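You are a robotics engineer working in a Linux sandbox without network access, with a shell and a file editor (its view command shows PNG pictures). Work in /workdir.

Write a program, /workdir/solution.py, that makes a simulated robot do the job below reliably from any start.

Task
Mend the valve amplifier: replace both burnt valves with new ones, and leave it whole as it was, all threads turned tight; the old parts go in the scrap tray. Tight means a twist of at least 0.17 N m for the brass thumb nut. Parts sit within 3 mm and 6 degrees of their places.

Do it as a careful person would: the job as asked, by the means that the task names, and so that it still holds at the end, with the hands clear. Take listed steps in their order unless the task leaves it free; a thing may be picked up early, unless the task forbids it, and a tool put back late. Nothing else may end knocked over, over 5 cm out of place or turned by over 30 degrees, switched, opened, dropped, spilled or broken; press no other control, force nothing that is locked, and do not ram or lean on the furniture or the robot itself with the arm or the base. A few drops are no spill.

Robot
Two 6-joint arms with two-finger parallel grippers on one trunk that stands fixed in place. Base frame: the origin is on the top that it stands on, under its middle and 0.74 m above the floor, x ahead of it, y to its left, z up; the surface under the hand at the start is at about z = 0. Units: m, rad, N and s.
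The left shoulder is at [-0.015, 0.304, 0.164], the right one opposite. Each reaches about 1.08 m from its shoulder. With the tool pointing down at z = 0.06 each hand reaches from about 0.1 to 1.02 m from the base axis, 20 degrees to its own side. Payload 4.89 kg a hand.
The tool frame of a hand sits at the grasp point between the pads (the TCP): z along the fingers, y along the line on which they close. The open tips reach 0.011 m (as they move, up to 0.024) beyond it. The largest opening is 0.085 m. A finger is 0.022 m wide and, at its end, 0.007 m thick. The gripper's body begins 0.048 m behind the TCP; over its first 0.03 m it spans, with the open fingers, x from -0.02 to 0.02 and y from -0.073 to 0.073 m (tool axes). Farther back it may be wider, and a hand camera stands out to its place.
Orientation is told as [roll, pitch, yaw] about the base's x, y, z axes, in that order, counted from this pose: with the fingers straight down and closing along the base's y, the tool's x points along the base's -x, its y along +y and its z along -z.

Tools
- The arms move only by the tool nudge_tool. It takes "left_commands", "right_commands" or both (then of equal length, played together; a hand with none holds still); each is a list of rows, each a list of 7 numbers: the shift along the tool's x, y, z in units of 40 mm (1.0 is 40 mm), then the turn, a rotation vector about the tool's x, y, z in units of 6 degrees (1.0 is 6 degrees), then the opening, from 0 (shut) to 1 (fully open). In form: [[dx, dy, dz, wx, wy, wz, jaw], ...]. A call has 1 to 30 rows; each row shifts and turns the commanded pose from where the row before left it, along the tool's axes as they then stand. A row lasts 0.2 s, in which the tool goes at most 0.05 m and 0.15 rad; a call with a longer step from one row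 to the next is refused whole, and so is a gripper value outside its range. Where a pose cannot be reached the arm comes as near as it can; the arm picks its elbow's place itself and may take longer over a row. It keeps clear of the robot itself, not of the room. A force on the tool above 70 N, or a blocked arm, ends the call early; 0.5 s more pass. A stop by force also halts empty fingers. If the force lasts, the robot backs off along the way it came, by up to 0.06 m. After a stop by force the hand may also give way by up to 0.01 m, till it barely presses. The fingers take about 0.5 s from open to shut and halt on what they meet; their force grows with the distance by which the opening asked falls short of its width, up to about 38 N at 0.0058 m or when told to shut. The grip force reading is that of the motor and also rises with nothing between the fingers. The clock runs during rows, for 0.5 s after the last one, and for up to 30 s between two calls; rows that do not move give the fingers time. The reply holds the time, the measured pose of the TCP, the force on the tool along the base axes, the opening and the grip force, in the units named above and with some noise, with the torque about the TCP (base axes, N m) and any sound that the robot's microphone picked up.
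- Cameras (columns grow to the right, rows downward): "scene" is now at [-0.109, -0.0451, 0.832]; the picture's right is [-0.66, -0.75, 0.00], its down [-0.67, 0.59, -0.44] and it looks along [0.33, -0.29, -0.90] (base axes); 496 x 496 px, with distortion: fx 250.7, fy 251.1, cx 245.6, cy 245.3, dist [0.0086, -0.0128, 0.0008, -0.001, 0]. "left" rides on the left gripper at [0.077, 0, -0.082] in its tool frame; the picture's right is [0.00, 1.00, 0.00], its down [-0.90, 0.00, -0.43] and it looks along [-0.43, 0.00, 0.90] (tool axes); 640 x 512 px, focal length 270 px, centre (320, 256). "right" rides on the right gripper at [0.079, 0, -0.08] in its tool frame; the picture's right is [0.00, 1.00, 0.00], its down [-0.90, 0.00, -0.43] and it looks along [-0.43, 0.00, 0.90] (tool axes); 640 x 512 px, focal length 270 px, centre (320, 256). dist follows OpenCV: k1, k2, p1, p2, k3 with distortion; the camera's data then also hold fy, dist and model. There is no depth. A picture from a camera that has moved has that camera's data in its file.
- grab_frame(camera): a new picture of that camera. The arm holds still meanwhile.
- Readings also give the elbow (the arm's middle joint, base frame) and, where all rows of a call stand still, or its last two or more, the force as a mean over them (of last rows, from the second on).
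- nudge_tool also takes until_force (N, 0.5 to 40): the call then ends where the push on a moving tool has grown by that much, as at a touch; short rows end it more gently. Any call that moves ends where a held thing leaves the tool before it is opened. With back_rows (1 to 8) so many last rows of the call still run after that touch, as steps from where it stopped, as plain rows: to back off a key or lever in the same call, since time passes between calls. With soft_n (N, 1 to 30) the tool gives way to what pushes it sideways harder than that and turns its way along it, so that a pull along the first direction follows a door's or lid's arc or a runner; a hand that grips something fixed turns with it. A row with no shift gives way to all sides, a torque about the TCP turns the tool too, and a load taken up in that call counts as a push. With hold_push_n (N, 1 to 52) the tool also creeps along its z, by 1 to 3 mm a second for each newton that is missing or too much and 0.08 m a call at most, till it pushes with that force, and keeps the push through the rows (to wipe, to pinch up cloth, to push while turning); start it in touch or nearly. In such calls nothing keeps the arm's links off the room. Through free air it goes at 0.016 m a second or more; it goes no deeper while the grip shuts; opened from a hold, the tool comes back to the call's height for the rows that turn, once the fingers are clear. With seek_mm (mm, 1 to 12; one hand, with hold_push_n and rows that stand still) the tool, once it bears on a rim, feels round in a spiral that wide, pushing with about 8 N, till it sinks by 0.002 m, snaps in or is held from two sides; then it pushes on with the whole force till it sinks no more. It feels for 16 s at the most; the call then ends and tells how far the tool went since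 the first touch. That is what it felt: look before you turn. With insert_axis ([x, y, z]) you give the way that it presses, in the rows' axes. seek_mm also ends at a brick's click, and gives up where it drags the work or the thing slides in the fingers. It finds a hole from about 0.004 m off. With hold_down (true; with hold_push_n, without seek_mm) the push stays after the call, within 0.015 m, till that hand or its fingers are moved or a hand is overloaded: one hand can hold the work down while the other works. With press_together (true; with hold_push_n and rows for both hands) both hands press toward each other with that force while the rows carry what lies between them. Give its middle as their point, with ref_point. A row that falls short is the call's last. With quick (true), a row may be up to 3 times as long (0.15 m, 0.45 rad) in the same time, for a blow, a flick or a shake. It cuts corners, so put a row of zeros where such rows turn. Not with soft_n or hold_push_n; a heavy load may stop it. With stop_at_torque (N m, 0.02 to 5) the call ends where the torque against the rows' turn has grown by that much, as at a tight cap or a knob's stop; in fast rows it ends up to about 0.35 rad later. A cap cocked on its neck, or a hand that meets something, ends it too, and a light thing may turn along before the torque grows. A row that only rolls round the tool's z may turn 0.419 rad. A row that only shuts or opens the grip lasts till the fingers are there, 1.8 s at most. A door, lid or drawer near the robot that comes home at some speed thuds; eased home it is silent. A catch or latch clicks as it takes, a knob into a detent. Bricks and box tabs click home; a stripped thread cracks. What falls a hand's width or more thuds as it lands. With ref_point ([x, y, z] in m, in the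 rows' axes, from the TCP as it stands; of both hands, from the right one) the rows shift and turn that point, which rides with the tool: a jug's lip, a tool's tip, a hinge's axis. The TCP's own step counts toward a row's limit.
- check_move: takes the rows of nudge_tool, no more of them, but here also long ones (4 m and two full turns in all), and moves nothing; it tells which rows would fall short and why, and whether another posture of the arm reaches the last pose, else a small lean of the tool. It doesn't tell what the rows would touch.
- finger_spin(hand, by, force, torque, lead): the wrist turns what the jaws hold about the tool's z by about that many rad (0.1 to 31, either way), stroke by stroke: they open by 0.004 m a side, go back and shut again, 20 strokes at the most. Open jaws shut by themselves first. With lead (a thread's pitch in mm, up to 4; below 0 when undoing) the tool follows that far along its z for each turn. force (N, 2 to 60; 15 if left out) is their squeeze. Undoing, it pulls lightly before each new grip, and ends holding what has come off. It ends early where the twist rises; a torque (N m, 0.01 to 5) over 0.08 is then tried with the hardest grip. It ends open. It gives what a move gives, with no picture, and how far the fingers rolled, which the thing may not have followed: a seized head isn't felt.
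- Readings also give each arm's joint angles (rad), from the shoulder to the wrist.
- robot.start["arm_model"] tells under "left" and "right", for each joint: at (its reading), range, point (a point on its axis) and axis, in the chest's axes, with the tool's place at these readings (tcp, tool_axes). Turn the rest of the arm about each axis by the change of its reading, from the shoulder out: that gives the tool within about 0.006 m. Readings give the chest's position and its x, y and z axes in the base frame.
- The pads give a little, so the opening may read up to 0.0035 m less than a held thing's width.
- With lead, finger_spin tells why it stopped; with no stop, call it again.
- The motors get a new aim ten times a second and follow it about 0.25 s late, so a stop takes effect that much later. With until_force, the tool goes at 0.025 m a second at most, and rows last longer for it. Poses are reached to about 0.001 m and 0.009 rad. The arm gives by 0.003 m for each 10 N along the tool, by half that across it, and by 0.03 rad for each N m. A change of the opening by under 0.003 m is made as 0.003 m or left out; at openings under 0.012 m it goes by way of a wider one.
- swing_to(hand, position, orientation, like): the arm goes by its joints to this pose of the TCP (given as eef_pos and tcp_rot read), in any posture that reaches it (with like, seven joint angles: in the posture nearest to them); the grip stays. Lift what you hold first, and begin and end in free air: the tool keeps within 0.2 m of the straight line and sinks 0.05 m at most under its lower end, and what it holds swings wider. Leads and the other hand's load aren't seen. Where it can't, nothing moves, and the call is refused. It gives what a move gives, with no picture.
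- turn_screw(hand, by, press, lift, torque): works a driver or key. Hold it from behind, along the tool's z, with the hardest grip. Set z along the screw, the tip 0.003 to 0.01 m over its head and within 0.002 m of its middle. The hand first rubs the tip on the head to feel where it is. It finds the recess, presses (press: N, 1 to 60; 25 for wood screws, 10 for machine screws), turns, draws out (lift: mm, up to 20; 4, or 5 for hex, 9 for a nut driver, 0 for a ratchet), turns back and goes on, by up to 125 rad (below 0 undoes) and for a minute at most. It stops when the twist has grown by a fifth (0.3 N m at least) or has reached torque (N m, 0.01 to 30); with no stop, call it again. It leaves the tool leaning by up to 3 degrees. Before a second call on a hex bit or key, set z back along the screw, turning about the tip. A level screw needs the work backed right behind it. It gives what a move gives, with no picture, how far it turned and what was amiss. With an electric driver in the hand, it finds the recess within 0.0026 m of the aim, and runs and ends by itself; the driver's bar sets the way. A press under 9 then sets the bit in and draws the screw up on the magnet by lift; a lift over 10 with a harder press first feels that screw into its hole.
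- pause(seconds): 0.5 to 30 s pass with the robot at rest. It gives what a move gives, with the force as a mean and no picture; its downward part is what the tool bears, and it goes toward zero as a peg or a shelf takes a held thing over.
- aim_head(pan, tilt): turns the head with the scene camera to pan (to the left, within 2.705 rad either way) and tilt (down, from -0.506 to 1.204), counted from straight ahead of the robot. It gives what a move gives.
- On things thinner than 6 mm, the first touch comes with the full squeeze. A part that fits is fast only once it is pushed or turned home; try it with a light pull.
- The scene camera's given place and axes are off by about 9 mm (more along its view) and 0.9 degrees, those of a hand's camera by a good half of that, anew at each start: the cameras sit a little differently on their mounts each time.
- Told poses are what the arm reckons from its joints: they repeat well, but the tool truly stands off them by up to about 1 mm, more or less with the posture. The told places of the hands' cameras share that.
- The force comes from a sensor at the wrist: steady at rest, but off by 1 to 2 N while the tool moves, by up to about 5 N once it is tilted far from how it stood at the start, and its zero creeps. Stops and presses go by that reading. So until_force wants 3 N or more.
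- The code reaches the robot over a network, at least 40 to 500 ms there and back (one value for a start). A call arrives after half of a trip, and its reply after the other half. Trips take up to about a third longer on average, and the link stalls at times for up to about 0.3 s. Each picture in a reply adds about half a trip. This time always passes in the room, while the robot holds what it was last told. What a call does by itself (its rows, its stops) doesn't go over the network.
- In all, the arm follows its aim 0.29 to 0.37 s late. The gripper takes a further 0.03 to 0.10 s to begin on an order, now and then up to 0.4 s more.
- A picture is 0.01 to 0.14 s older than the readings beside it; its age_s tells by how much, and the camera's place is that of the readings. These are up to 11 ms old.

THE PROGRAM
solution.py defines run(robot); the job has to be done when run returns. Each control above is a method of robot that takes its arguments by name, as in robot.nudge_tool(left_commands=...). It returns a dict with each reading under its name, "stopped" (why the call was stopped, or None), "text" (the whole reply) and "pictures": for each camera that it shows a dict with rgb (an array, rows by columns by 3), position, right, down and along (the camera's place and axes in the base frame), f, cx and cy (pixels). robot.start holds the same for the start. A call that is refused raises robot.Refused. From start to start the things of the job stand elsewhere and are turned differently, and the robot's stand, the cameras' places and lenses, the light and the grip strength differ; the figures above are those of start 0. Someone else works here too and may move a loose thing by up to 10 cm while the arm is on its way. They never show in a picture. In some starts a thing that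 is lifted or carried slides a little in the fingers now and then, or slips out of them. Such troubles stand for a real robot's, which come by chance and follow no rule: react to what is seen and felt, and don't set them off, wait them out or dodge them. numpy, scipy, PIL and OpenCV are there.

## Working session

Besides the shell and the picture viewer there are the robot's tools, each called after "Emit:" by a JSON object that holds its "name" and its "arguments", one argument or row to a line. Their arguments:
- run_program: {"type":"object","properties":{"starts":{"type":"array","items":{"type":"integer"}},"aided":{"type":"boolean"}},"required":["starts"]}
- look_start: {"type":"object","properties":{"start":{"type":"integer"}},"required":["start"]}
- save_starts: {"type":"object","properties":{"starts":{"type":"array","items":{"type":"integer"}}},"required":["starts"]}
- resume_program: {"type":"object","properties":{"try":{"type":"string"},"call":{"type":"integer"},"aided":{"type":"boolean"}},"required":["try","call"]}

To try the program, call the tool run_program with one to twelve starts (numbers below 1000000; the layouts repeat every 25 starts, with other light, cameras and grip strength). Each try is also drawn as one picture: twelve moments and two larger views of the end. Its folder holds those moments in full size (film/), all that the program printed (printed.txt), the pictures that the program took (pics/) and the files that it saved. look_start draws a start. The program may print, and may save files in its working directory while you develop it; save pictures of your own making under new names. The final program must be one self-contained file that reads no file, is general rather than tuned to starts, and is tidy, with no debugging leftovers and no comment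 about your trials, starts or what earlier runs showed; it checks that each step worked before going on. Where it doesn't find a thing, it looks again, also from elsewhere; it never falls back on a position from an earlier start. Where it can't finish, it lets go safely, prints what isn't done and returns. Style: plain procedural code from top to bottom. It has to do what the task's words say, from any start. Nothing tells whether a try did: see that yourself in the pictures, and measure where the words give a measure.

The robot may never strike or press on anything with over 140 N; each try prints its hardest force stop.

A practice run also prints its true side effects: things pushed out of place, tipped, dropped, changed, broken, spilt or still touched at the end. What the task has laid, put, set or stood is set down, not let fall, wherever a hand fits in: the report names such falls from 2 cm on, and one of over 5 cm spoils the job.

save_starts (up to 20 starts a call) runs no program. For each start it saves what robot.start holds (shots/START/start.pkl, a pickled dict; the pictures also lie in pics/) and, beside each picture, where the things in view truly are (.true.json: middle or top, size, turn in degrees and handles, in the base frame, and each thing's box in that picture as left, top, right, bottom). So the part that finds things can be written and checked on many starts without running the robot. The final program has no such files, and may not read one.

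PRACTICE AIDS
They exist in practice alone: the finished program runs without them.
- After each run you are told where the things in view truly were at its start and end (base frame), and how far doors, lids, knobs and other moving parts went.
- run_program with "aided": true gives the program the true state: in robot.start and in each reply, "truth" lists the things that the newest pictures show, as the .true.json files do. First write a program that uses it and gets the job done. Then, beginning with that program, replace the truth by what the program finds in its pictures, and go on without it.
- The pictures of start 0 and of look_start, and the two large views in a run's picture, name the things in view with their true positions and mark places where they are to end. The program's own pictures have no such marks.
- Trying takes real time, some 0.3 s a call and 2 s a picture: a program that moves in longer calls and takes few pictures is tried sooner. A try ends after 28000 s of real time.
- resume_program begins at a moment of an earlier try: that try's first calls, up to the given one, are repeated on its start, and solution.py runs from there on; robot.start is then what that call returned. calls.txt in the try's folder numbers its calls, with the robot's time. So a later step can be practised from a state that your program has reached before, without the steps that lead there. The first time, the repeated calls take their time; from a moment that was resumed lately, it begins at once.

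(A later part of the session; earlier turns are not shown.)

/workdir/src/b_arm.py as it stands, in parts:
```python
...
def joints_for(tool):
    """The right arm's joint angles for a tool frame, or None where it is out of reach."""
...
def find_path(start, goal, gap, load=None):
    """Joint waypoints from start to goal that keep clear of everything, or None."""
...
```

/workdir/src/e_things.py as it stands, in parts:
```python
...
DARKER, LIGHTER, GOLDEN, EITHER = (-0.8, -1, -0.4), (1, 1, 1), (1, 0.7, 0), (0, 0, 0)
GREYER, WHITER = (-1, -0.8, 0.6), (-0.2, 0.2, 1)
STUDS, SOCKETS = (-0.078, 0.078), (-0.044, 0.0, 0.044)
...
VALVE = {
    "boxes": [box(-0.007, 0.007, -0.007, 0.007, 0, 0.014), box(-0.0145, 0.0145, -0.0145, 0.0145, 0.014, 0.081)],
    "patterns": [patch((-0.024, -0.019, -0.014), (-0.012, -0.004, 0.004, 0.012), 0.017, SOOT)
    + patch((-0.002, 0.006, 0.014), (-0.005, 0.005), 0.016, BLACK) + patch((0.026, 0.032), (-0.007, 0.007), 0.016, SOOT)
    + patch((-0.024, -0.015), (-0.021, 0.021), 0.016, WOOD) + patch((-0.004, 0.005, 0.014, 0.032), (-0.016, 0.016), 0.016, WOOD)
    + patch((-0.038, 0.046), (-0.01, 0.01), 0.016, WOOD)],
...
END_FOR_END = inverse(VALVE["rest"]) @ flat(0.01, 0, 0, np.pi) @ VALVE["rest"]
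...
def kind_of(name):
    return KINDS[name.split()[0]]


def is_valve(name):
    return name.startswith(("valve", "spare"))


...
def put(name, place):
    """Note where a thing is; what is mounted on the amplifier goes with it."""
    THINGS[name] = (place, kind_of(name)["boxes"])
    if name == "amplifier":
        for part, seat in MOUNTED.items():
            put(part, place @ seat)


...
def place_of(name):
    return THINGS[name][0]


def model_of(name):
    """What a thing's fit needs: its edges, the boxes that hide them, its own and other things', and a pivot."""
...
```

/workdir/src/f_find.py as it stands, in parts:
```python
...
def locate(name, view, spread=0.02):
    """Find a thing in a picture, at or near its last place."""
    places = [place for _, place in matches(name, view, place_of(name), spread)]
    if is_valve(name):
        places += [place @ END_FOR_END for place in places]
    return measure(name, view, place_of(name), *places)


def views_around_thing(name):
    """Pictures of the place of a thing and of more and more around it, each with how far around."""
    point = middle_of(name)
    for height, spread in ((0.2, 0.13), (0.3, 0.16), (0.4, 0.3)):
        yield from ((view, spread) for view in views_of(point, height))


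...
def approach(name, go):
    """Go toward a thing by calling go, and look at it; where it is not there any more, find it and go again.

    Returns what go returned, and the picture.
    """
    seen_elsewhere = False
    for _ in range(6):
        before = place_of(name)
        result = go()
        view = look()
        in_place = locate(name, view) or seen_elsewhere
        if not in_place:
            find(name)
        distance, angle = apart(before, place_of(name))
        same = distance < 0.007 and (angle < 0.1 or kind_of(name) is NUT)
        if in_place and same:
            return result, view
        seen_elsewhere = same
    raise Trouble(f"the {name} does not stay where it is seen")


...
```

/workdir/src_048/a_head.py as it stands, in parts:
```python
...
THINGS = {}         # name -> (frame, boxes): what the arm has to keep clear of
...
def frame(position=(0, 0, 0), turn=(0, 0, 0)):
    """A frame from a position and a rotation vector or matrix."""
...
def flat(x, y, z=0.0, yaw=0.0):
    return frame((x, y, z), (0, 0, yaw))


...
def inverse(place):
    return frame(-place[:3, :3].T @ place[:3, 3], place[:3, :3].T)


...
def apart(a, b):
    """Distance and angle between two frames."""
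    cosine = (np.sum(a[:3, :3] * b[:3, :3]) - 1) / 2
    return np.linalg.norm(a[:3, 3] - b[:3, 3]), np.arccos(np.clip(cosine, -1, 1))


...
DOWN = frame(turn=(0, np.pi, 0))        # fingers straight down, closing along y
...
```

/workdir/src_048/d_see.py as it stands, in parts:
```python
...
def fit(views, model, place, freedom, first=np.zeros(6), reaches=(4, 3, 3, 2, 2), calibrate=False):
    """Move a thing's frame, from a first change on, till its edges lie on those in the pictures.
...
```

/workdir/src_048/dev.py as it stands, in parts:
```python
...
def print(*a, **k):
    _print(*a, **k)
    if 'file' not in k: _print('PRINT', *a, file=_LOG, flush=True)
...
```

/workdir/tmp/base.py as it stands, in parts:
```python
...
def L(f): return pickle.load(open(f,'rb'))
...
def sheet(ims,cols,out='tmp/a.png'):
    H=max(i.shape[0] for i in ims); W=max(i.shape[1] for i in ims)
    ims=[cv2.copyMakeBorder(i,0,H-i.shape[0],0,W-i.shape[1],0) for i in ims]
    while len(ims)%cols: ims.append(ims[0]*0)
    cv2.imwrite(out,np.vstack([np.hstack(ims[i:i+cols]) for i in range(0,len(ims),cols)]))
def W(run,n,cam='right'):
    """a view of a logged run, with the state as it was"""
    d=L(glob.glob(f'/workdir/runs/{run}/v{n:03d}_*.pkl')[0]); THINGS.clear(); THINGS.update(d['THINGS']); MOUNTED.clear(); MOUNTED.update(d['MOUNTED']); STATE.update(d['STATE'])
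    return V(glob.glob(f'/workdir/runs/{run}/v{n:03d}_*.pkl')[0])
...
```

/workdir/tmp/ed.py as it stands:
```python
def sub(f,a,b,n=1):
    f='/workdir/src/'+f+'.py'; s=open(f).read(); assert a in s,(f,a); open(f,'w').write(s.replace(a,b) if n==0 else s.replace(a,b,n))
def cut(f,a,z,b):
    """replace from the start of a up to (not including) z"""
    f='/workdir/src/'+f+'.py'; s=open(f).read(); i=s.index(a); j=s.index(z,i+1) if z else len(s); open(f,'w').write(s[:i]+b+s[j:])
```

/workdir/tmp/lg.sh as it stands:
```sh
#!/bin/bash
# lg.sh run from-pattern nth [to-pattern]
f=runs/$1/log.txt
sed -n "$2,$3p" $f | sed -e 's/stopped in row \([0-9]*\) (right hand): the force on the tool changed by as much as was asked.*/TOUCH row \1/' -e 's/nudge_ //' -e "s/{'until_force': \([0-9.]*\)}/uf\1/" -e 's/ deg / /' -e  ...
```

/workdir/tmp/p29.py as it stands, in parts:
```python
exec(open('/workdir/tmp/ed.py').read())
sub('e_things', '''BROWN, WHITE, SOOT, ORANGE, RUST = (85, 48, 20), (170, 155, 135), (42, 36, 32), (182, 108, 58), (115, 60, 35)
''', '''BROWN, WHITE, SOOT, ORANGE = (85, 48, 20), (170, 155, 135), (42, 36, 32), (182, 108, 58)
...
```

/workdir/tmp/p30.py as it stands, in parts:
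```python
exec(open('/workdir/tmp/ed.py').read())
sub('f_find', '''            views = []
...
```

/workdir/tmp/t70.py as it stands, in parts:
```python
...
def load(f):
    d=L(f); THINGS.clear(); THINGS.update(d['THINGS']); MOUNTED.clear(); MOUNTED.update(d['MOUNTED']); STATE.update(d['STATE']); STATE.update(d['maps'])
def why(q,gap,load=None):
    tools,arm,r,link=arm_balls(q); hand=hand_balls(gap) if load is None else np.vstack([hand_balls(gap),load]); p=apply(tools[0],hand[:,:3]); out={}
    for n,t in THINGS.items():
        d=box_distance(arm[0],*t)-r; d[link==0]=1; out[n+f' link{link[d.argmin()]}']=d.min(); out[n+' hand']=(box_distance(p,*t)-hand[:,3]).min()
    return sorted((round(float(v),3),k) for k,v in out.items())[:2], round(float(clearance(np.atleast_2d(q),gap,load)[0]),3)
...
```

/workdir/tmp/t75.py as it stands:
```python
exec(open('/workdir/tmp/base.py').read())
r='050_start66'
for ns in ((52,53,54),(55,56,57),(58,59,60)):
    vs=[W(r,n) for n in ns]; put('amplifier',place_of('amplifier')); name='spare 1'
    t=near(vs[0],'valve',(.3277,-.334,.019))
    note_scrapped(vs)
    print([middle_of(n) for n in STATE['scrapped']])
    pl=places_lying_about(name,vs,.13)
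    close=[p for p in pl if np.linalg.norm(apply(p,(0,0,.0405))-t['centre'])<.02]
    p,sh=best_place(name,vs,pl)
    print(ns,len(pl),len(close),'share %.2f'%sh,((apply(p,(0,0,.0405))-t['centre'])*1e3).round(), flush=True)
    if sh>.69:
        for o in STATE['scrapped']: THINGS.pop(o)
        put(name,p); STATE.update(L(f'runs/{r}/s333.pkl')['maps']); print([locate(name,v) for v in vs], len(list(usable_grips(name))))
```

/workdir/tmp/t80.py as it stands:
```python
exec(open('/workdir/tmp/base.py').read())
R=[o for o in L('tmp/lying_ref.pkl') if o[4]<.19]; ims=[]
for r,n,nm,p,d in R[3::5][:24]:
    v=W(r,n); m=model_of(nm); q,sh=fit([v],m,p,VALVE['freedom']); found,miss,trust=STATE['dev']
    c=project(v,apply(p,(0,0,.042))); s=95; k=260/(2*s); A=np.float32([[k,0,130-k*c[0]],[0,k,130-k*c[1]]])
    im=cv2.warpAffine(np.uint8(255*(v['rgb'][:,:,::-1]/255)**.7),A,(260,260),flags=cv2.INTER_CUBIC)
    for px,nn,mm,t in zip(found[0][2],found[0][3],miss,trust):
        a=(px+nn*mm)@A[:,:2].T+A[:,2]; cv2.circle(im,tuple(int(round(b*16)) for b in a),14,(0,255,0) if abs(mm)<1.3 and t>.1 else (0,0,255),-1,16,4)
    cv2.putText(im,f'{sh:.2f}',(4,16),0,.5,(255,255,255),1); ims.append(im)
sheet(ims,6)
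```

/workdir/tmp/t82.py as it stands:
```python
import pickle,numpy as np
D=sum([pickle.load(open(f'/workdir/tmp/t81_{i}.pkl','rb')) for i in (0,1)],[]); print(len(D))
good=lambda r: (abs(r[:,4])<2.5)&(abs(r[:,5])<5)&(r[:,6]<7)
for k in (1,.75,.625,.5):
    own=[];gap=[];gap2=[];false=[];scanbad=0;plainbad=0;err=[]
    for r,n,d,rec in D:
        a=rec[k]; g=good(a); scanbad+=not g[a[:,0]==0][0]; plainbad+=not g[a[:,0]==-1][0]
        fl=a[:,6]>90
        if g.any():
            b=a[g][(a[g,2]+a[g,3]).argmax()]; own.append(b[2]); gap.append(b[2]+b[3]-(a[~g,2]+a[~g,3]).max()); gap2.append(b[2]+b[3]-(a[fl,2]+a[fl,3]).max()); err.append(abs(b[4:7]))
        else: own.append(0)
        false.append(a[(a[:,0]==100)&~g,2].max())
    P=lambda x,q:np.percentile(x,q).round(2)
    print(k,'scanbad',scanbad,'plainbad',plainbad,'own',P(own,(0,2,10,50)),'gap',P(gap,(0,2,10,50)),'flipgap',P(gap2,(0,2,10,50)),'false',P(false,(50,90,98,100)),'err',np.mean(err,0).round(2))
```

```bash
cd /workdir && cat >> tmp/t82.py <<'EOF'
bad=[]
for r,n,d,rec in D:
    a=rec[1]; g=good(a); b=a[g][(a[g,2]+a[g,3]).argmax()]; w=a[~g][(a[~g,2]+a[~g,3]).argmax()]
    if b[2]+b[3]-w[2]-w[3]<.2 or not g[a[:,0]==0][0]: print(r,n,round(d,2),b.round(2),w.round(2), '' if g[a[:,0]==0][0] else a[a[:,0]==0].round(2)); bad.append((r,n))
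pickle.dump(bad,open('/workdir/tmp/bad.pkl','wb'))
EOF
python3 tmp/t82.py | tail -n +6; sed -e "s/^R=.*/B=L('tmp\/bad.pkl'); R=[o for o in L('tmp\/lying_ref.pkl') if o[:2] in B]; ims=[]/" -e 's/R\[3::5\]\[:24\]/R[:18]/' -e "s/f'{sh:.2f}'/f'{r} {n} {sh:.2f}'/" tmp/t80.py > tmp/t83.py && python3 tmp/t83.py
```

```text
049_start69 61 0.17 [0.   0.55 0.58 0.51 0.73 0.31 2.08] [  1.     0.4    0.56   0.41  -0.41   4.37 170.69] 
049_start72 40 0.18 [ 2.    0.47  0.62  0.45 -0.45 -0.06  1.13] [  1.     0.44   0.54   0.42   3.1    8.01 178.26] 
049_start72 44 0.19 [ 0.    0.48  0.63  0.47 -0.08  4.9   0.14] [100.     0.45   0.59   0.4   -0.53 -20.9    3.44] 
050_start74 50 0.18 [-1.    0.35  0.6   0.35  0.18  0.68  0.44] [ 0.    0.45  0.52  0.46 -0.13 -7.51  0.16] [[ 0.    0.45  0.52  0.46 -0.13 -7.51  0.16]]
051_start43 42 0.19 [-1.    0.31  0.52  0.31  0.23 -0.3   1.07] [  2.     0.64   0.64   0.64  -6.99  10.81 173.37] [[ 0.    0.42  0.55  0.37 -7.42  7.95  1.5 ]]
051_start43 47 0.19 [-1.    0.48  0.78  0.48 -0.73  1.9   1.11] [  2.     0.45   0.61   0.46  -0.76 -18.76  13.6 ] 
051_start43 52 0.19 [-1.    0.32  0.5   0.32 -0.07 -0.65  2.52] [  1.     0.63   0.6    0.63  -6.73  10.23 174.33] 
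027_start26 35 0.19 [ 0.    0.44  0.57  0.4  -0.53  0.31  2.69] [  1.     0.36   0.49   0.37   3.28   6.8  167.74] 
028_start36 20 0.2 [ 0.    0.42  0.72  0.34 -0.77 -0.43  0.75] [  2.     0.48   0.58   0.47   9.62  10.88 169.  ] 
029_start38 36 0.19 [2.   0.51 0.57 0.49 0.3  0.09 1.19] [ 1.0000e+00  4.5000e-01  5.3000e-01  4.3000e-01 -2.4000e-01  1.0000e-01
  1.7425e+02] 
049_start72 45 0.19 [ 0.    0.49  0.58  0.41 -0.12  0.72  0.32] [ 3.    0.48  0.75  0.41 -0.44 15.94  0.44] 
050_start74 48 0.18 [-1.    0.28  0.45  0.28 -1.43  0.55  3.27] [  3.     0.48   0.52   0.48  -5.36  -9.01 178.7 ] [[ 0.    0.42  0.54  0.44 -0.03 -6.81  0.32]]
051_start43 44 0.19 [ 0.    0.39  0.52  0.35  0.55 -0.54  0.04] [  1.     0.59   0.63   0.63  -6.84   9.8  174.48] 
051_start43 46 0.17 [ 2.    0.45  0.64  0.44  0.17 -0.4   0.44] [  3.     0.47   0.56   0.45  -2.65   4.63 179.61] 
```

View /workdir/tmp/a.png

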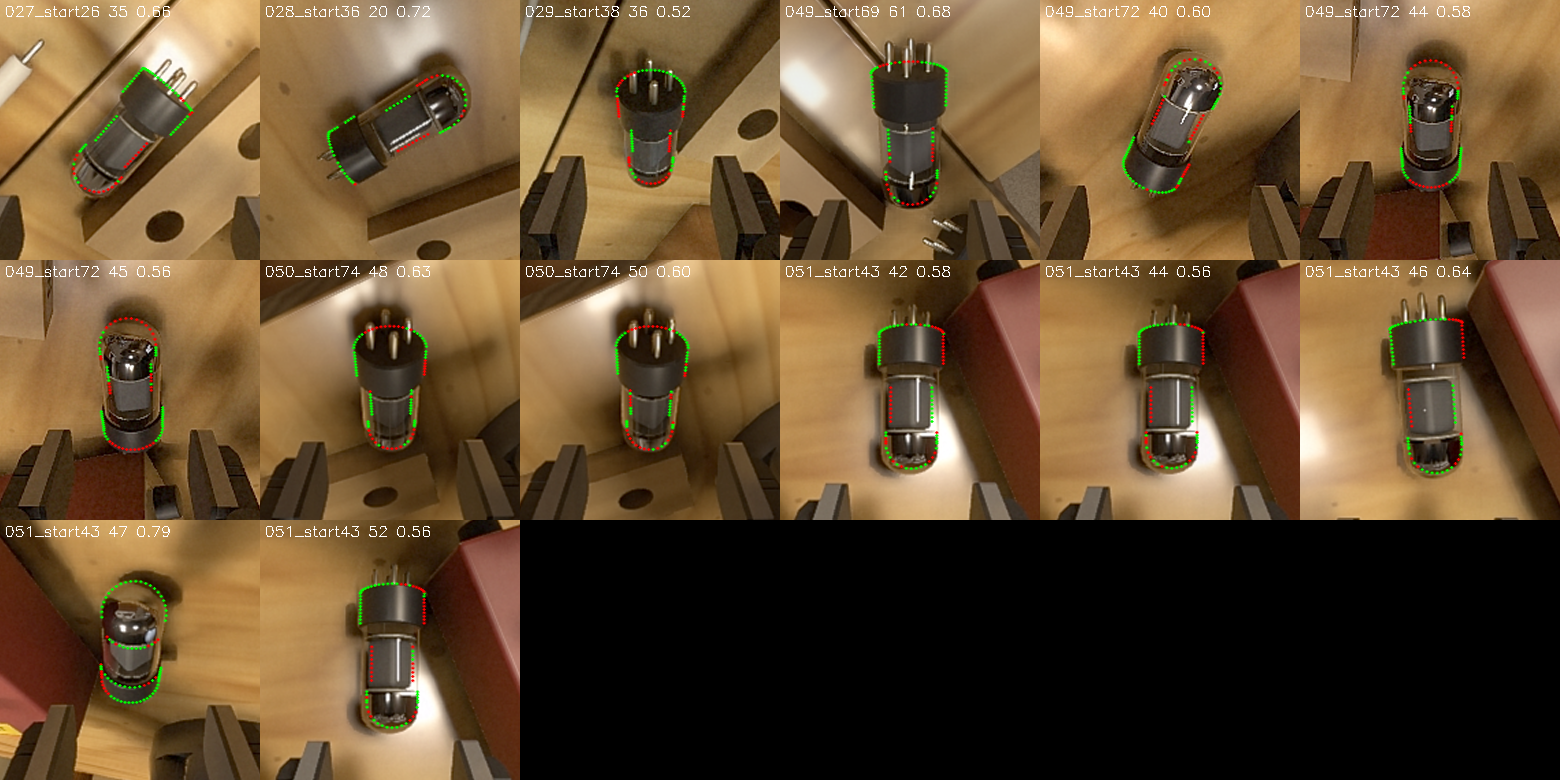

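```bash
cd /workdir && cat > tmp/t84.py <<'EOF'
exec(open('/workdir/tmp/base.py').read())
R=[o for o in L('tmp/lying_ref.pkl') if o[4]<.2][int(sys.argv[1])::2]
rng=np.random.default_rng(0); out={}
for r,n,nm,p,d in R:
    v=W(r,n); m=model_of(nm); fr=np.array(VALVE['freedom']); g=p@inverse(VALVE['rest'])
    prior=g@flat(*rng.normal(size=2)*.0012,0,rng.normal()*.025)@VALVE['rest']
    moved_=[g@flat(a,b,0,c)@VALVE['rest'] for a,b,c in ((.028,.003,.1),(-.028,0,-.1),(.012,0,0),(-.012,0,0),(0,.012,0),(.01,.022,0),(.0,.0,.4))]
    for GREYER in ((-1,-.2,.6),(-1,-.8,.6),(-1,-.5,.9),(-1,-.5,1.2),(0,0,0)):
        rows=[]
        for c in [prior,prior@END_FOR_END]+moved_:
            q,sh=fit([v],m,c,fr); rows.append((sh,*apart(c@frame((0,0,.042)),q@frame((0,0,.042))),apart(p@frame((0,0,.042)),q@frame((0,0,.042)))[0]))
        out.setdefault(GREYER,[]).append(rows)
pickle.dump(out,open(f'tmp/t84_{sys.argv[1]}.pkl','wb'))
EOF
time (OMP_NUM_THREADS=1 python3 tmp/t84.py 0 & OMP_NUM_THREADS=1 python3 tmp/t84.py 1; wait)
python3 - <<'EOF'
import pickle,numpy as np
D=[pickle.load(open(f'/workdir/tmp/t84_{i}.pkl','rb')) for i in (0,1)]
for g in D[0]:
    a=np.array(D[0][g]+D[1][g]); P=lambda x,q:np.percentile(x,q).round(2)
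    print(g,'own',P(a[:,0,0],(0,2,10,50)),'err',P(a[:,0,3]*1e3,(50,98)),'flip',P(a[:,1,0],(50,90)),'false>.45',((a[:,2:,0]>.45)&(a[:,2:,3]>.005)).mean(0).round(2),'>.5',((a[:,2:,0]>.5)&(a[:,2:,3]>.005)).mean(0).round(2))
EOF
```

```text
(-1, -0.2, 0.6) own [0.45 0.51 0.58 0.72] err [0.38 1.85] flip [0.37 0.5 ] false>.45 [0.01 0.01 0.18 0.13 0.   0.   0.  ] >.5 [0.   0.   0.11 0.02 0.   0.   0.  ]
(-1, -0.8, 0.6) own [0.45 0.5  0.6  0.72] err [0.38 1.87] flip [0.38 0.51] false>.45 [0.05 0.03 0.21 0.31 0.01 0.   0.  ] >.5 [0.01 0.   0.11 0.13 0.   0.   0.  ]
(-1, -0.5, 0.9) own [0.45 0.49 0.57 0.73] err [0.38 1.85] flip [0.36 0.49] false>.45 [0.01 0.01 0.17 0.11 0.   0.   0.  ] >.5 [0.   0.   0.07 0.02 0.   0.   0.  ]
(-1, -0.5, 1.2) own [0.43 0.5  0.56 0.72] err [0.43 2.09] flip [0.32 0.45] false>.45 [0.   0.   0.1  0.03 0.   0.   0.  ] >.5 [0.   0.   0.05 0.01 0.   0.   0.  ]
(0, 0, 0) own [0.6  0.63 0.68 0.78] err [0.46 2.42] flip [0.48 0.62] false>.45 [0.62 0.09 0.61 0.94 0.35 0.13 0.  ] >.5 [0.38 0.06 0.36 0.7  0.2  0.04 0.  ]
real	0m40.048s
user	1m16.163s
sys	0m2.533s
```

```bash
cd /workdir && cat > tmp/p31.py <<'EOF'
exec(open('/workdir/tmp/ed.py').read())
sub('e_things', 'GREYER, WHITER = (-1, -0.8, 0.6)', 'GREYER, WHITER = (-1, -0.6, 0.8)')
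sub('f_find', '''def views_around_thing(name):''', '''def is_unmoved(name, view):
    """Whether a valve's edges are still where they were. From close by, its glass offers many a wrong fit too."""
    place, share = fit([view], model_of(name), place_of(name), kind_of(name)["freedom"])
    if share > 0.45:
        put(name, place)
    return share > 0.45


def views_around_thing(name):''')
sub('f_find', 'in_place = locate(name, view) or seen_elsewhere', 'in_place = is_valve(name) and is_unmoved(name, view) or locate(name, view) or seen_elsewhere')
EOF
python3 tmp/p31.py; python3 tmp/t75.py; cat > tmp/t85.py <<'EOF'
exec(open('/workdir/tmp/t70.py').read().split("if __name__")[0])
load('runs/051_start43/s288.pkl')
T=lambda p,r: frame(p,Rotation.from_euler('xyz',r).as_matrix())@DOWN
a=joints_for(T([0.2784,-0.3833,0.0873],[-0.262,-0.537,3.121])); b=joints_for(T([0.3016,-0.3768,0.072],[0.009,0.801,-0.265]))
print(THINGS['leaflet'][0][:3,3]); print(why(a,.043),why(b,.043))
path=find_path(a,b,.043); print(len(path))
for p,q in zip(path,path[1:]):
    for j in np.linspace(p,q,6): print(j,why(j,.043))
for f in sorted(glob.glob('runs/051_start43/v0*.pkl')):
    for t in L(f)['truth']:
        if 'leaflet' in t['name'] and 'centre' in t and 'ampl' in t['name']: print(f[-14:],t['centre'],t['size'],t['yaw'],t.get('tilt'))
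EOF
python3 tmp/t85.py
```

```text
[array([ 0.2571, -0.3671,  0.0195]), array([ 0.2879, -0.3498,  0.0195])]
(52, 53, 54) 32 6 share 0.69 [ 1. -1.  1.]
[array([ 0.2568, -0.3669,  0.0196]), array([ 0.3295, -0.3352,  0.0196])]
(55, 56, 57) 36 0 share 0.62 [-73.  17.  -3.]
[array([ 0.2567, -0.3671,  0.0195]), array([ 0.2884, -0.3497,  0.0195])]
(58, 59, 60) 34 6 share 0.80 [ 1. -1.  1.]
[np.True_, np.True_, np.True_] 134
[0.4388 0.     0.1   ]
([(0.011, 'amplifier link1'), (0.014, 'leaflet block hand')], 0.014) ([(0.003, 'leaflet link7'), (0.018, 'leaflet block hand')], 0.003)
4
[-0.4921 -0.2027  2.4208  1.6262  1.5645  2.7406] ([(0.011, 'amplifier link1'), (0.014, 'leaflet block hand')], 0.014)
[-0.4921 -0.2215  2.402   1.5887  1.5645  2.7406] ([(0.011, 'amplifier link1'), (0.017, 'leaflet block hand')], 0.017)
[-0.4921 -0.2403  2.3832  1.5511  1.5645  2.7406] ([(0.011, 'amplifier link1'), (0.022, 'leaflet block hand')], 0.022)
[-0.4921 -0.259   2.3644  1.5135  1.5645  2.7406] ([(0.011, 'amplifier link1'), (0.029, 'leaflet block hand')], 0.029)
[-0.4921 -0.2778  2.3456  1.476   1.5645  2.7406] ([(0.011, 'amplifier link1'), (0.03, 'valve 1 link1')], 0.033)
[-0.4921 -0.2966  2.3268  1.4384  1.5645  2.7406] ([(0.011, 'amplifier link1'), (0.03, 'valve 1 link1')], 0.033)
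[-0.4921 -0.2966  2.3268  1.4384  1.5645  2.7406] ([(0.011, 'amplifier link1'), (0.03, 'valve 1 link1')], 0.033)
[-0.4626 -0.2445  2.295   1.4171  1.5754  2.1814] ([(0.015, 'amplifier link1'), (0.03, 'valve 1 link1')], 0.046)
[-0.4332 -0.1925  2.2633  1.3958  1.5863  1.6222] ([(0.02, 'amplifier link1'), (0.03, 'valve 1 link1')], 0.051)
[-0.4037 -0.1404  2.2316  1.3745  1.5972  1.0629] ([(0.025, 'amplifier link1'), (0.031, 'valve 1 link1')], 0.055)
[-0.3743 -0.0884  2.1999  1.3532  1.6082  0.5037] ([(0.03, 'amplifier link1'), (0.033, 'valve 1 link1')], 0.058)
[-0.3448 -0.0363  2.1681  1.3319  1.6191 -0.0556] ([(0.033, 'valve 1 link1'), (0.035, 'amplifier link1')], 0.042)
[-0.3448 -0.0363  2.1681  1.3319  1.6191 -0.0556] ([(0.033, 'valve 1 link1'), (0.035, 'amplifier link1')], 0.042)
[-0.3448 -0.0115  2.1867  1.3754  1.6191 -0.0556] ([(0.033, 'leaflet link7'), (0.033, 'valve 1 link1')], 0.033)
[-0.3448  0.0134  2.2053  1.4188  1.6191 -0.0556] ([(0.025, 'leaflet link7'), (0.033, 'valve 1 link1')], 0.025)
[-0.3448  0.0383  2.2239  1.4623  1.6191 -0.0556] ([(0.017, 'leaflet link7'), (0.033, 'valve 1 link1')], 0.017)
[-0.3448  0.0631  2.2425  1.5057  1.6191 -0.0556] ([(0.01, 'leaflet link7'), (0.026, 'leaflet block hand')], 0.01)
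[-0.3448  0.088   2.2611  1.5492  1.6191 -0.0556] ([(0.003, 'leaflet link7'), (0.018, 'leaflet block hand')], 0.003)
v001_right.pkl [0.535, -0.225, 0.233] [0.42, 0.193, 0.265] -90.0 0
v002_right.pkl [0.535, -0.225, 0.233] [0.42, 0.193, 0.265] -90.0 0
v003_right.pkl [0.535, -0.225, 0.233] [0.42, 0.193, 0.265] -90.0 0
v004_right.pkl [0.535, -0.225, 0.233] [0.42, 0.193, 0.265] -90.0 0
v005_right.pkl [0.535, -0.225, 0.233] [0.42, 0.193, 0.265] -90.0 0
v006_right.pkl [0.535, -0.225, 0.233] [0.42, 0.193, 0.265] -90.0 0
v007_right.pkl [0.535, -0.225, 0.233] [0.42, 0.193, 0.265] -90.0 0
v008_right.pkl [0.535, -0.225, 0.233] [0.42, 0.193, 0.265] -90.0 0
v009_right.pkl [0.535, -0.225, 0.233] [0.42, 0.193, 0.265] -90.0 0
v010_right.pkl [0.535, -0.225, 0.233] [0.42, 0.193, 0.265] -90.0 0
v011_right.pkl [0.535, -0.225, 0.233] [0.42, 0.193, 0.265] -90.0 0
v012_right.pkl [0.535, -0.225, 0.233] [0.42, 0.193, 0.265] -90.0 0
v013_right.pkl [0.535, -0.225, 0.233] [0.42, 0.193, 0.265] -90.0 0
v014_right.pkl [0.535, -0.225, 0.233] [0.42, 0.193, 0.265] -90.0 0
v015_right.pkl [0.535, -0.225, 0.233] [0.42, 0.193, 0.265] -90.0 0
v016_right.pkl [0.535, -0.225, 0.233] [0.42, 0.193, 0.265] -90.0 0
v017_right.pkl [0.535, -0.225, 0.233] [0.42, 0.193, 0.265] -90.0 0
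v018_right.pkl [0.535, -0.225, 0.233] [0.42, 0.193, 0.265] -90.0 0
v019_right.pkl [0.535, -0.225, 0.233] [0.42, 0.193, 0.265] -90.0 0
v020_right.pkl [0.535, -0.225, 0.233] [0.42, 0.193, 0.265] -90.0 0
v021_right.pkl [0.535, -0.225, 0.233] [0.42, 0.193, 0.265] -90.0 0
v023_right.pkl [0.535, -0.225, 0.233] [0.42, 0.193, 0.265] -90.0 0
v025_right.pkl [0.535, -0.225, 0.233] [0.42, 0.193, 0.265] -90.0 0
v027_right.pkl [0.535, -0.225, 0.233] [0.42, 0.193, 0.265] -90.0 0
v029_right.pkl [0.535, -0.225, 0.233] [0.42, 0.193, 0.265] -90.0 0
v030_right.pkl [0.535, -0.225, 0.233] [0.42, 0.193, 0.265] -90.0 0
v033_right.pkl [0.535, -0.225, 0.233] [0.42, 0.193, 0.265] -90.0 0
v036_right.pkl [0.535, -0.225, 0.233] [0.42, 0.193, 0.265] -90.0 0
v037_right.pkl [0.535, -0.225, 0.233] [0.42, 0.193, 0.265] -90.0 0
v038_right.pkl [0.535, -0.225, 0.233] [0.42, 0.193, 0.265] -90.0 0
v039_right.pkl [0.535, -0.225, 0.233] [0.42, 0.193, 0.265] -90.0 0
v040_right.pkl [0.535, -0.225, 0.233] [0.42, 0.193, 0.265] -90.0 0
v041_right.pkl [0.535, -0.225, 0.233] [0.42, 0.193, 0.265] -90.0 0
v042_right.pkl [0.535, -0.225, 0.233] [0.42, 0.193, 0.265] -90.0 0
v043_right.pkl [0.535, -0.225, 0.233] [0.42, 0.193, 0.265] -90.0 0
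v044_right.pkl [0.535, -0.225, 0.233] [0.42, 0.193, 0.265] -90.0 0
v045_right.pkl [0.535, -0.225, 0.233] [0.42, 0.193, 0.265] -90.0 0
v046_right.pkl [0.535, -0.225, 0.233] [0.42, 0.193, 0.265] -90.0 0
v047_right.pkl [0.535, -0.225, 0.233] [0.42, 0.193, 0.265] -90.0 0
v048_right.pkl [0.537, -0.225, 0.233] [0.42, 0.193, 0.265] -89.0 0
v049_right.pkl [0.537, -0.225, 0.233] [0.42, 0.193, 0.265] -89.0 0
v050_right.pkl [0.537, -0.225, 0.233] [0.42, 0.193, 0.265] -89.0 0
v051_right.pkl [0.537, -0.225, 0.233] [0.42, 0.193, 0.265] -89.0 0
v052_right.pkl [0.537, -0.225, 0.233] [0.42, 0.193, 0.265] -89.0 0
v053_right.pkl [0.537, -0.225, 0.233] [0.42, 0.193, 0.265] -89.0 0
v054_right.pkl [0.537, -0.225, 0.233] [0.42, 0.193, 0.265] -89.0 0
v055_right.pkl [0.537, -0.225, 0.233] [0.42, 0.193, 0.265] -89.0 0
v056_right.pkl [0.537, -0.225, 0.233] [0.42, 0.193, 0.265] -89.0 0
v062_right.pkl [0.537, -0.225, 0.233] [0.42, 0.193, 0.265] -89.0 0
v063_right.pkl [0.537, -0.225, 0.233] [0.42, 0.193, 0.265] -89.0 0
v065_right.pkl [0.537, -0.225, 0.233] [0.42, 0.193, 0.265] -89.0 0
v066_right.pkl [0.537, -0.225, 0.233] [0.42, 0.193, 0.265] -89.0 0
v068_right.pkl [0.537, -0.225, 0.233] [0.42, 0.193, 0.265] -89.0 0
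v069_right.pkl [0.537, -0.225, 0.233] [0.42, 0.193, 0.265] -89.0 0
v071_right.pkl [0.537, -0.225, 0.233] [0.42, 0.193, 0.265] -89.0 0
v072_right.pkl [0.537, -0.225, 0.233] [0.42, 0.193, 0.265] -89.0 0
```

```bash
cd /workdir && cat > tmp/t86.py <<'EOF'
# when did things that should stay put move?
import pickle,glob,sys,numpy as np
for r in sys.argv[1:]:
  for d in sorted(glob.glob(f'/workdir/runs/{r}')):
    last={}
    for f in sorted(glob.glob(d+'/v*.pkl')):
        v=pickle.load(open(f,'rb'))
        names=[t['name'] for t in v['truth'] or [] if 'centre' in t]
        for t in v['truth'] or []:
            if 'centre' in t and names.count(t['name'])==1 and ('leaflet' in t['name'] or 'holder' in t['name']):
                k=t['name']; c=np.array(t['centre'])
                if k in last and 0.0015<np.linalg.norm(last[k][0]-c)<.15: print(d.split('/')[-1],k,last[k][1],f[-13:-10],((c-last[k][0])*1e3).round(),v['where'][:70])
                last[k]=(c,f[-13:-10])
EOF
python3 tmp/t86.py '04[79]*' '05*'
```

```text
047_start60 valve holder 034 035 [ 11. -36.   0.] plug_in/fetch/set_aside/set_down/look
051_start40 amplifier leaflet 035 038 [ 4. -2.  0.] plug_in/fetch/take/close_in/approach/look
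051_start43 amplifier leaflet 047 048 [2. 0. 0.] plug_in/fetch/take/close_in/approach/look
```

```bash
cd /workdir && a=$(grep -n "PICTURE v035" runs/051_start40/log.txt | cut -d: -f1); b=$(grep -n "PICTURE v038" runs/051_start40/log.txt | cut -d: -f1); tmp/lg.sh 051_start40 $a $((b+1)) 200 | grep -v "^ fit\|^ matches"; cat > tmp/t87.py <<'EOF'
exec(open('/workdir/tmp/base.py').read())
r='051_start40'
for n in range(30,40):
    v=W(r,n); print(n,[(t['name'],t['centre']) for t in v['truth'] if 'leaflet' in t['name'] and 'centre' in t], THINGS['leaflet'][0][0,3])
EOF
python3 tmp/t87.py
```

```text
200 scrap/take/close_in/approach/look PICTURE v035
201 scrap/take/close_in/reach_in/slide 1 t=742.8 r p=[0.2825, -0.2811, 0.1876] rpy=[0.005, -0.002, -0.747] F=[-0.4, 1.0, 0.1] gap=0.044 
202 scrap/take/close_in/reach_in/slide 12 uf6 t=746.0 r p=[0.283, -0.2813, 0.1272] rpy=[-0.005, 0.005, -0.749] F=[-0.6, 1.2, 0.5] gap=0.044 
203 scrap/take/set_jaws 1 t=747.8 r p=[0.283, -0.2812, 0.1274] rpy=[-0.005, 0.005, -0.747] F=[-0.4, 1.2, 0.7] gap=0.0273 
204 scrap/take/rise/slide 7 t=749.9 r p=[0.2829, -0.2811, 0.1476] rpy=[-0.003, 0.004, -0.747] F=[-0.5, 0.9, -0.5] gap=0.0273 {'heard': 'pop'}
205 scrap/take/rise/slide 9 t=752.4 r p=[0.2822, -0.2812, 0.2528] rpy=[-0.003, 0.004, -0.747] F=[-0.8, 0.9, -0.5] gap=0.0273 
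207 scrap/approach/bring_to_tray/carry/travel 23 t=758.2 r p=[0.3699, 0.0385, 0.0949] rpy=[-0.002, 1.066, 1.742] F=[0.5, -0.6, -1.0] gap=0.0273 
209 scrap/approach/look PICTURE v036
210 scrap/slide 1 t=760.6 r p=[0.369, 0.0387, 0.0905] rpy=[-0.002, 1.066, 1.742] F=[0.5, -0.5, -0.7] gap=0.0273 
211 scrap/lower/rise/slide 8 uf6 t=762.9 r p=[0.369, 0.0384, 0.0558] rpy=[-0.002, 1.066, 1.742] F=[0.4, 0.1, -1.0] gap=0.0273 
212 scrap/lower/rise/slide 23 uf4 t=766.3 r p=[0.3694, 0.0388, 0.045] rpy=[-0.002, 1.071, 1.742] F=[0.1, 0.3, 0.1] gap=0.0273 TOUCH row 14
213 scrap/release/set_jaws 1 t=767.4 r p=[0.3694, 0.0388, 0.0449] rpy=[-0.002, 1.071, 1.742] F=[0.0, 0.4, -0.7] gap=0.044 
214 scrap/release/slide 6 t=769.3 r p=[0.3585, 0.0946, 0.0762] rpy=[-0.002, 1.07, 1.744] F=[0.2, -0.2, -0.9] gap=0.044 
216 scrap/look PICTURE v037
== plug_in ('spare 0', 'valve 0') cpu 64
218 plug_in/fetch/take/close_in/approach/hover_at/travel 28 t=786.2 r p=[0.3533, -0.4421, 0.0912] rpy=[0.002, 0.148, 1.29] F=[-0.7, 1.5, 0.5] gap=0.0392 
220 plug_in/fetch/take/close_in/approach/look PICTURE v038
30 [] 0.43820000000000003
31 [('amplifier leaflet', [0.535, -0.225, 0.233])] 0.43820000000000003
32 [('amplifier leaflet', [0.535, -0.225, 0.233])] 0.43820000000000003
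33 [] 0.43820000000000003
34 [] 0.43820000000000003
35 [('amplifier leaflet', [0.535, -0.225, 0.233])] 0.43820000000000003
36 [] 0.43820000000000003
37 [] 0.43820000000000003
38 [('amplifier leaflet', [0.539, -0.227, 0.233])] 0.43820000000000003
39 [('amplifier leaflet', [0.539, -0.227, 0.233])] 0.43820000000000003
```

```bash
cd /workdir && cat > tmp/t85.py <<'EOF'
exec(open('/workdir/tmp/t70.py').read().split("if __name__")[0])
load('runs/051_start40/s216.pkl')
T=lambda p,r: frame(p,Rotation.from_euler('xyz',r).as_matrix())@DOWN
P=[T([0.2822,-0.2812,0.2528],[-0.003,0.004,-0.747]),T([0.3699,0.0385,0.0949],[-0.002,1.066,1.742]),T([0.3694,0.0388,0.045],[-0.002,1.071,1.742]),T([0.3585,0.0946,0.0762],[-0.002,1.07,1.744]),T([0.3533,-0.4421,0.0912],[0.002,0.148,1.29])]
Q=[joints_for(p) for p in P]
for q in Q: print(q,why(q,.044))
for a,b in ((Q[0],Q[1]),(Q[3],Q[4])):
  path=find_path(a,b,.044); print(len(path))
  for p,q in zip(path,path[1:]):
    for j in np.linspace(p,q,5): print(j,why(j,.044))
for n in (36,37): 
    d=L(f'runs/051_start40/v0{n}_right.pkl')['read']; print(d['right_joint angles'],d['right_elbow'])
EOF
python3 tmp/t85.py; grep -n "20[0-9] \|21[0-9] " runs/051_start40/calls.txt | head -30 | cut -c1-150
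```

```text
[ 0.0208 -0.6755  2.2473  1.5668  1.5702  0.7678] ([(0.031, 'cage link1'), (0.065, 'amplifier hand')], 0.063)
[ 0.995   0.776   1.2592  1.1109  2.2095 -0.4217] ([(0.01, 'leaflet block hand'), (0.019, 'leaflet hand')], 0.01)
[ 0.9964  0.8391  1.2873  1.1958  2.2104 -0.4173] ([(0.007, 'tray hand'), (0.007, 'valve 2 hand')], 0.007)
[ 1.049   0.9157  1.0454  1.0104  2.1691 -0.3813] ([(0.019, 'leaflet block hand'), (0.026, 'tray hand')], 0.019)
[-0.417  -0.335   2.5539  2.2371  1.7177 -1.7082] ([(0.022, 'leaflet block hand'), (0.031, 'cage link1')], 0.022)
4
[ 0.0208 -0.6755  2.2473  1.5668  1.5702  0.7678] ([(0.031, 'cage link1'), (0.065, 'amplifier hand')], 0.063)
[ 0.0208 -0.6755  2.2473  1.5668  1.5702  0.7678] ([(0.031, 'cage link1'), (0.065, 'amplifier hand')], 0.063)
[ 0.0208 -0.6755  2.2473  1.5668  1.5702  0.7678] ([(0.031, 'cage link1'), (0.065, 'amplifier hand')], 0.063)
[ 0.0208 -0.6755  2.2473  1.5668  1.5702  0.7678] ([(0.031, 'cage link1'), (0.065, 'amplifier hand')], 0.063)
[ 0.0208 -0.6755  2.2473  1.5668  1.5702  0.7678] ([(0.031, 'cage link1'), (0.065, 'amplifier hand')], 0.063)
[ 0.0208 -0.6755  2.2473  1.5668  1.5702  0.7678] ([(0.031, 'cage link1'), (0.065, 'amplifier hand')], 0.063)
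[ 0.2643 -0.3241  1.9895  1.4306  1.73    0.4704] ([(0.041, 'cage link1'), (0.093, 'amplifier hand')], 0.067)
[0.5079 0.0273 1.7317 1.2944 1.8898 0.1731] ([(0.069, 'cage link1'), (0.131, 'amplifier hand')], 0.069)
[ 0.7514  0.3788  1.4739  1.1582  2.0497 -0.1243] ([(0.077, 'leaflet hand'), (0.091, 'leaflet block hand')], 0.055)
[ 0.995   0.7302  1.2162  1.022   2.2095 -0.4217] ([(0.029, 'leaflet block hand'), (0.042, 'leaflet hand')], 0.025)
[ 0.995   0.7302  1.2162  1.022   2.2095 -0.4217] ([(0.029, 'leaflet block hand'), (0.042, 'leaflet hand')], 0.025)
[ 0.995   0.7416  1.2269  1.0443  2.2095 -0.4217] ([(0.02, 'leaflet block hand'), (0.035, 'leaflet hand')], 0.02)
[ 0.995   0.7531  1.2377  1.0665  2.2095 -0.4217] ([(0.014, 'leaflet block hand'), (0.029, 'leaflet hand')], 0.014)
[ 0.995   0.7645  1.2485  1.0887  2.2095 -0.4217] ([(0.012, 'leaflet block hand'), (0.022, 'leaflet hand')], 0.012)
[ 0.995   0.776   1.2592  1.1109  2.2095 -0.4217] ([(0.01, 'leaflet block hand'), (0.019, 'leaflet hand')], 0.01)
4
[ 1.049   0.9157  1.0454  1.0104  2.1691 -0.3813] ([(0.019, 'leaflet block hand'), (0.026, 'tray hand')], 0.019)
[ 1.049   0.8924  1.0067  0.9483  2.1691 -0.3813] ([(0.022, 'leaflet block hand'), (0.032, 'leaflet hand')], 0.022)
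[ 1.049   0.8692  0.9679  0.8863  2.1691 -0.3813] ([(0.034, 'leaflet block hand'), (0.048, 'leaflet hand')], 0.025)
[ 1.049   0.8459  0.9291  0.8243  2.1691 -0.3813] ([(0.054, 'leaflet block hand'), (0.066, 'leaflet hand')], 0.023)
[ 1.049   0.8226  0.8904  0.7622  2.1691 -0.3813] ([(0.067, 'neck link3'), (0.078, 'leaflet block hand')], 0.02)
[ 1.049   0.8226  0.8904  0.7622  2.1691 -0.3813] ([(0.067, 'neck link3'), (0.078, 'leaflet block hand')], 0.02)
[ 0.6825  0.4899  1.2506  1.0319  2.0563 -0.713 ] ([(0.025, 'leaflet hand'), (0.063, 'leaflet link7')], 0.025)
[ 0.316   0.1572  1.6107  1.3016  1.9434 -1.0447] ([(0.024, 'leaflet hand'), (0.044, 'cage link1')], 0.024)
[-0.0505 -0.1756  1.9709  1.5713  1.8305 -1.3764] ([(0.03, 'cage link1'), (0.058, 'leaflet hand')], 0.058)
[-0.417  -0.5083  2.3311  1.841   1.7177 -1.7082] ([(0.031, 'cage link1'), (0.043, 'valve 1 link1')], 0.064)
[-0.417  -0.5083  2.3311  1.841   1.7177 -1.7082] ([(0.031, 'cage link1'), (0.043, 'valve 1 link1')], 0.064)
[-0.417  -0.465   2.3868  1.94    1.7177 -1.7082] ([(0.031, 'cage link1'), (0.043, 'valve 1 link1')], 0.056)
[-0.417  -0.4217  2.4425  2.0391  1.7177 -1.7082] ([(0.031, 'cage link1'), (0.043, 'valve 1 link1')], 0.044)
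[-0.417  -0.3784  2.4982  2.1381  1.7177 -1.7082] ([(0.03, 'leaflet block hand'), (0.031, 'cage link1')], 0.03)
[-0.417  -0.335   2.5539  2.2371  1.7177 -1.7082] ([(0.022, 'leaflet block hand'), (0.031, 'cage link1')], 0.022)
[0.995, 0.775, 0.0, 1.26, 1.112, 2.21, -0.422] [0.216, -0.167, 0.4682]
[1.049, 0.916, 0.0, 1.045, 1.011, 2.169, -0.38] [0.2219, -0.1239, 0.4232]
200:200 741.5 s grab_frame
201:201 742.8 s nudge_tool
202:202 746.0 s nudge_tool
203:203 747.8 s nudge_tool
204:204 749.9 s nudge_tool
205:205 752.4 s nudge_tool
206:206 752.8 s check_move
207:207 758.2 s nudge_tool
208:208 759.3 s nudge_tool
209:209 759.4 s grab_frame
210:210 760.6 s nudge_tool
211:211 762.9 s nudge_tool
212:212 766.3 s nudge_tool
213:213 767.4 s nudge_tool
214:214 769.3 s nudge_tool
215:215 770.5 s nudge_tool
216:216 770.5 s grab_frame
217:217 779.9 s check_move
218:218 786.2 s nudge_tool
219:219 787.3 s nudge_tool
```

```bash
cd /workdir && ls tmp/*.py | grep -v "/t[0-9]\|/p[0-9]" ; grep -l "pickle.load" tmp/*.py | grep -v "/t[0-9]" | head; ls runs/051_start44/a*.pkl; cat > tmp/t88.py <<'EOF'
exec(open('/workdir/tmp/base.py').read())
r='051_start44'; ims=[]
for n in range(29,44):
    v=W(r,n); im=cv2.resize(np.uint8(v['rgb'][:,:,::-1]),None,fx=.45,fy=.45,interpolation=cv2.INTER_AREA); cv2.putText(im,str(n),(4,16),0,.5,(255,255,255),1); ims.append(im)
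    print(n,[t for t in v['truth'] if 'cage' in t['name']][:1])
sheet(ims,5)
EOF
python3 tmp/t88.py | cut -c1-250 | tail -4
```

```text
tmp/base.py
tmp/cal0.py
tmp/chk.py
tmp/e1.py
tmp/e2.py
tmp/e3.py
tmp/e4.py
tmp/e5.py
tmp/e6.py
tmp/e7.py
tmp/ed.py
tmp/exp_base.py
tmp/inj.py
tmp/inj2.py
tmp/lay.py
tmp/mock.py
tmp/mont.py
tmp/r1.py
tmp/r2.py
tmp/r3.py
tmp/r4.py
tmp/r5.py
tmp/r6.py
tmp/t.py
tmp/tile.py
tmp/base.py
tmp/cal0.py
tmp/chk.py
tmp/inj.py
tmp/mont.py
tmp/t.py
runs/051_start44/a000.pkl
runs/051_start44/a001.pkl
runs/051_start44/a033.pkl
runs/051_start44/a041.pkl
runs/051_start44/a106.pkl
runs/051_start44/a124.pkl
runs/051_start44/a142.pkl
40 [{'name': 'valve cage', 'centre': [0.309, 0.088, 0.027], 'size': [0.19, 0.054, 0.124], 'yaw': 0.0, 'tilt': 90, 'foot_top_z': [0.0, 0.054]}]
41 [{'name': 'valve cage', 'centre': [0.309, 0.088, 0.027], 'size': [0.19, 0.054, 0.124], 'yaw': 0.0, 'tilt': 90, 'foot_top_z': [0.0, 0.054]}]
42 [{'name': 'valve cage', 'centre': [0.309, 0.088, 0.027], 'size': [0.19, 0.054, 0.124], 'yaw': 0.0, 'tilt': 90, 'foot_top_z': [0.0, 0.054]}]
43 [{'name': 'valve cage', 'centre': [0.309, 0.088, 0.027], 'size': [0.19, 0.054, 0.124], 'yaw': 0.0, 'tilt': 90, 'foot_top_z': [0.0, 0.054]}]
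```

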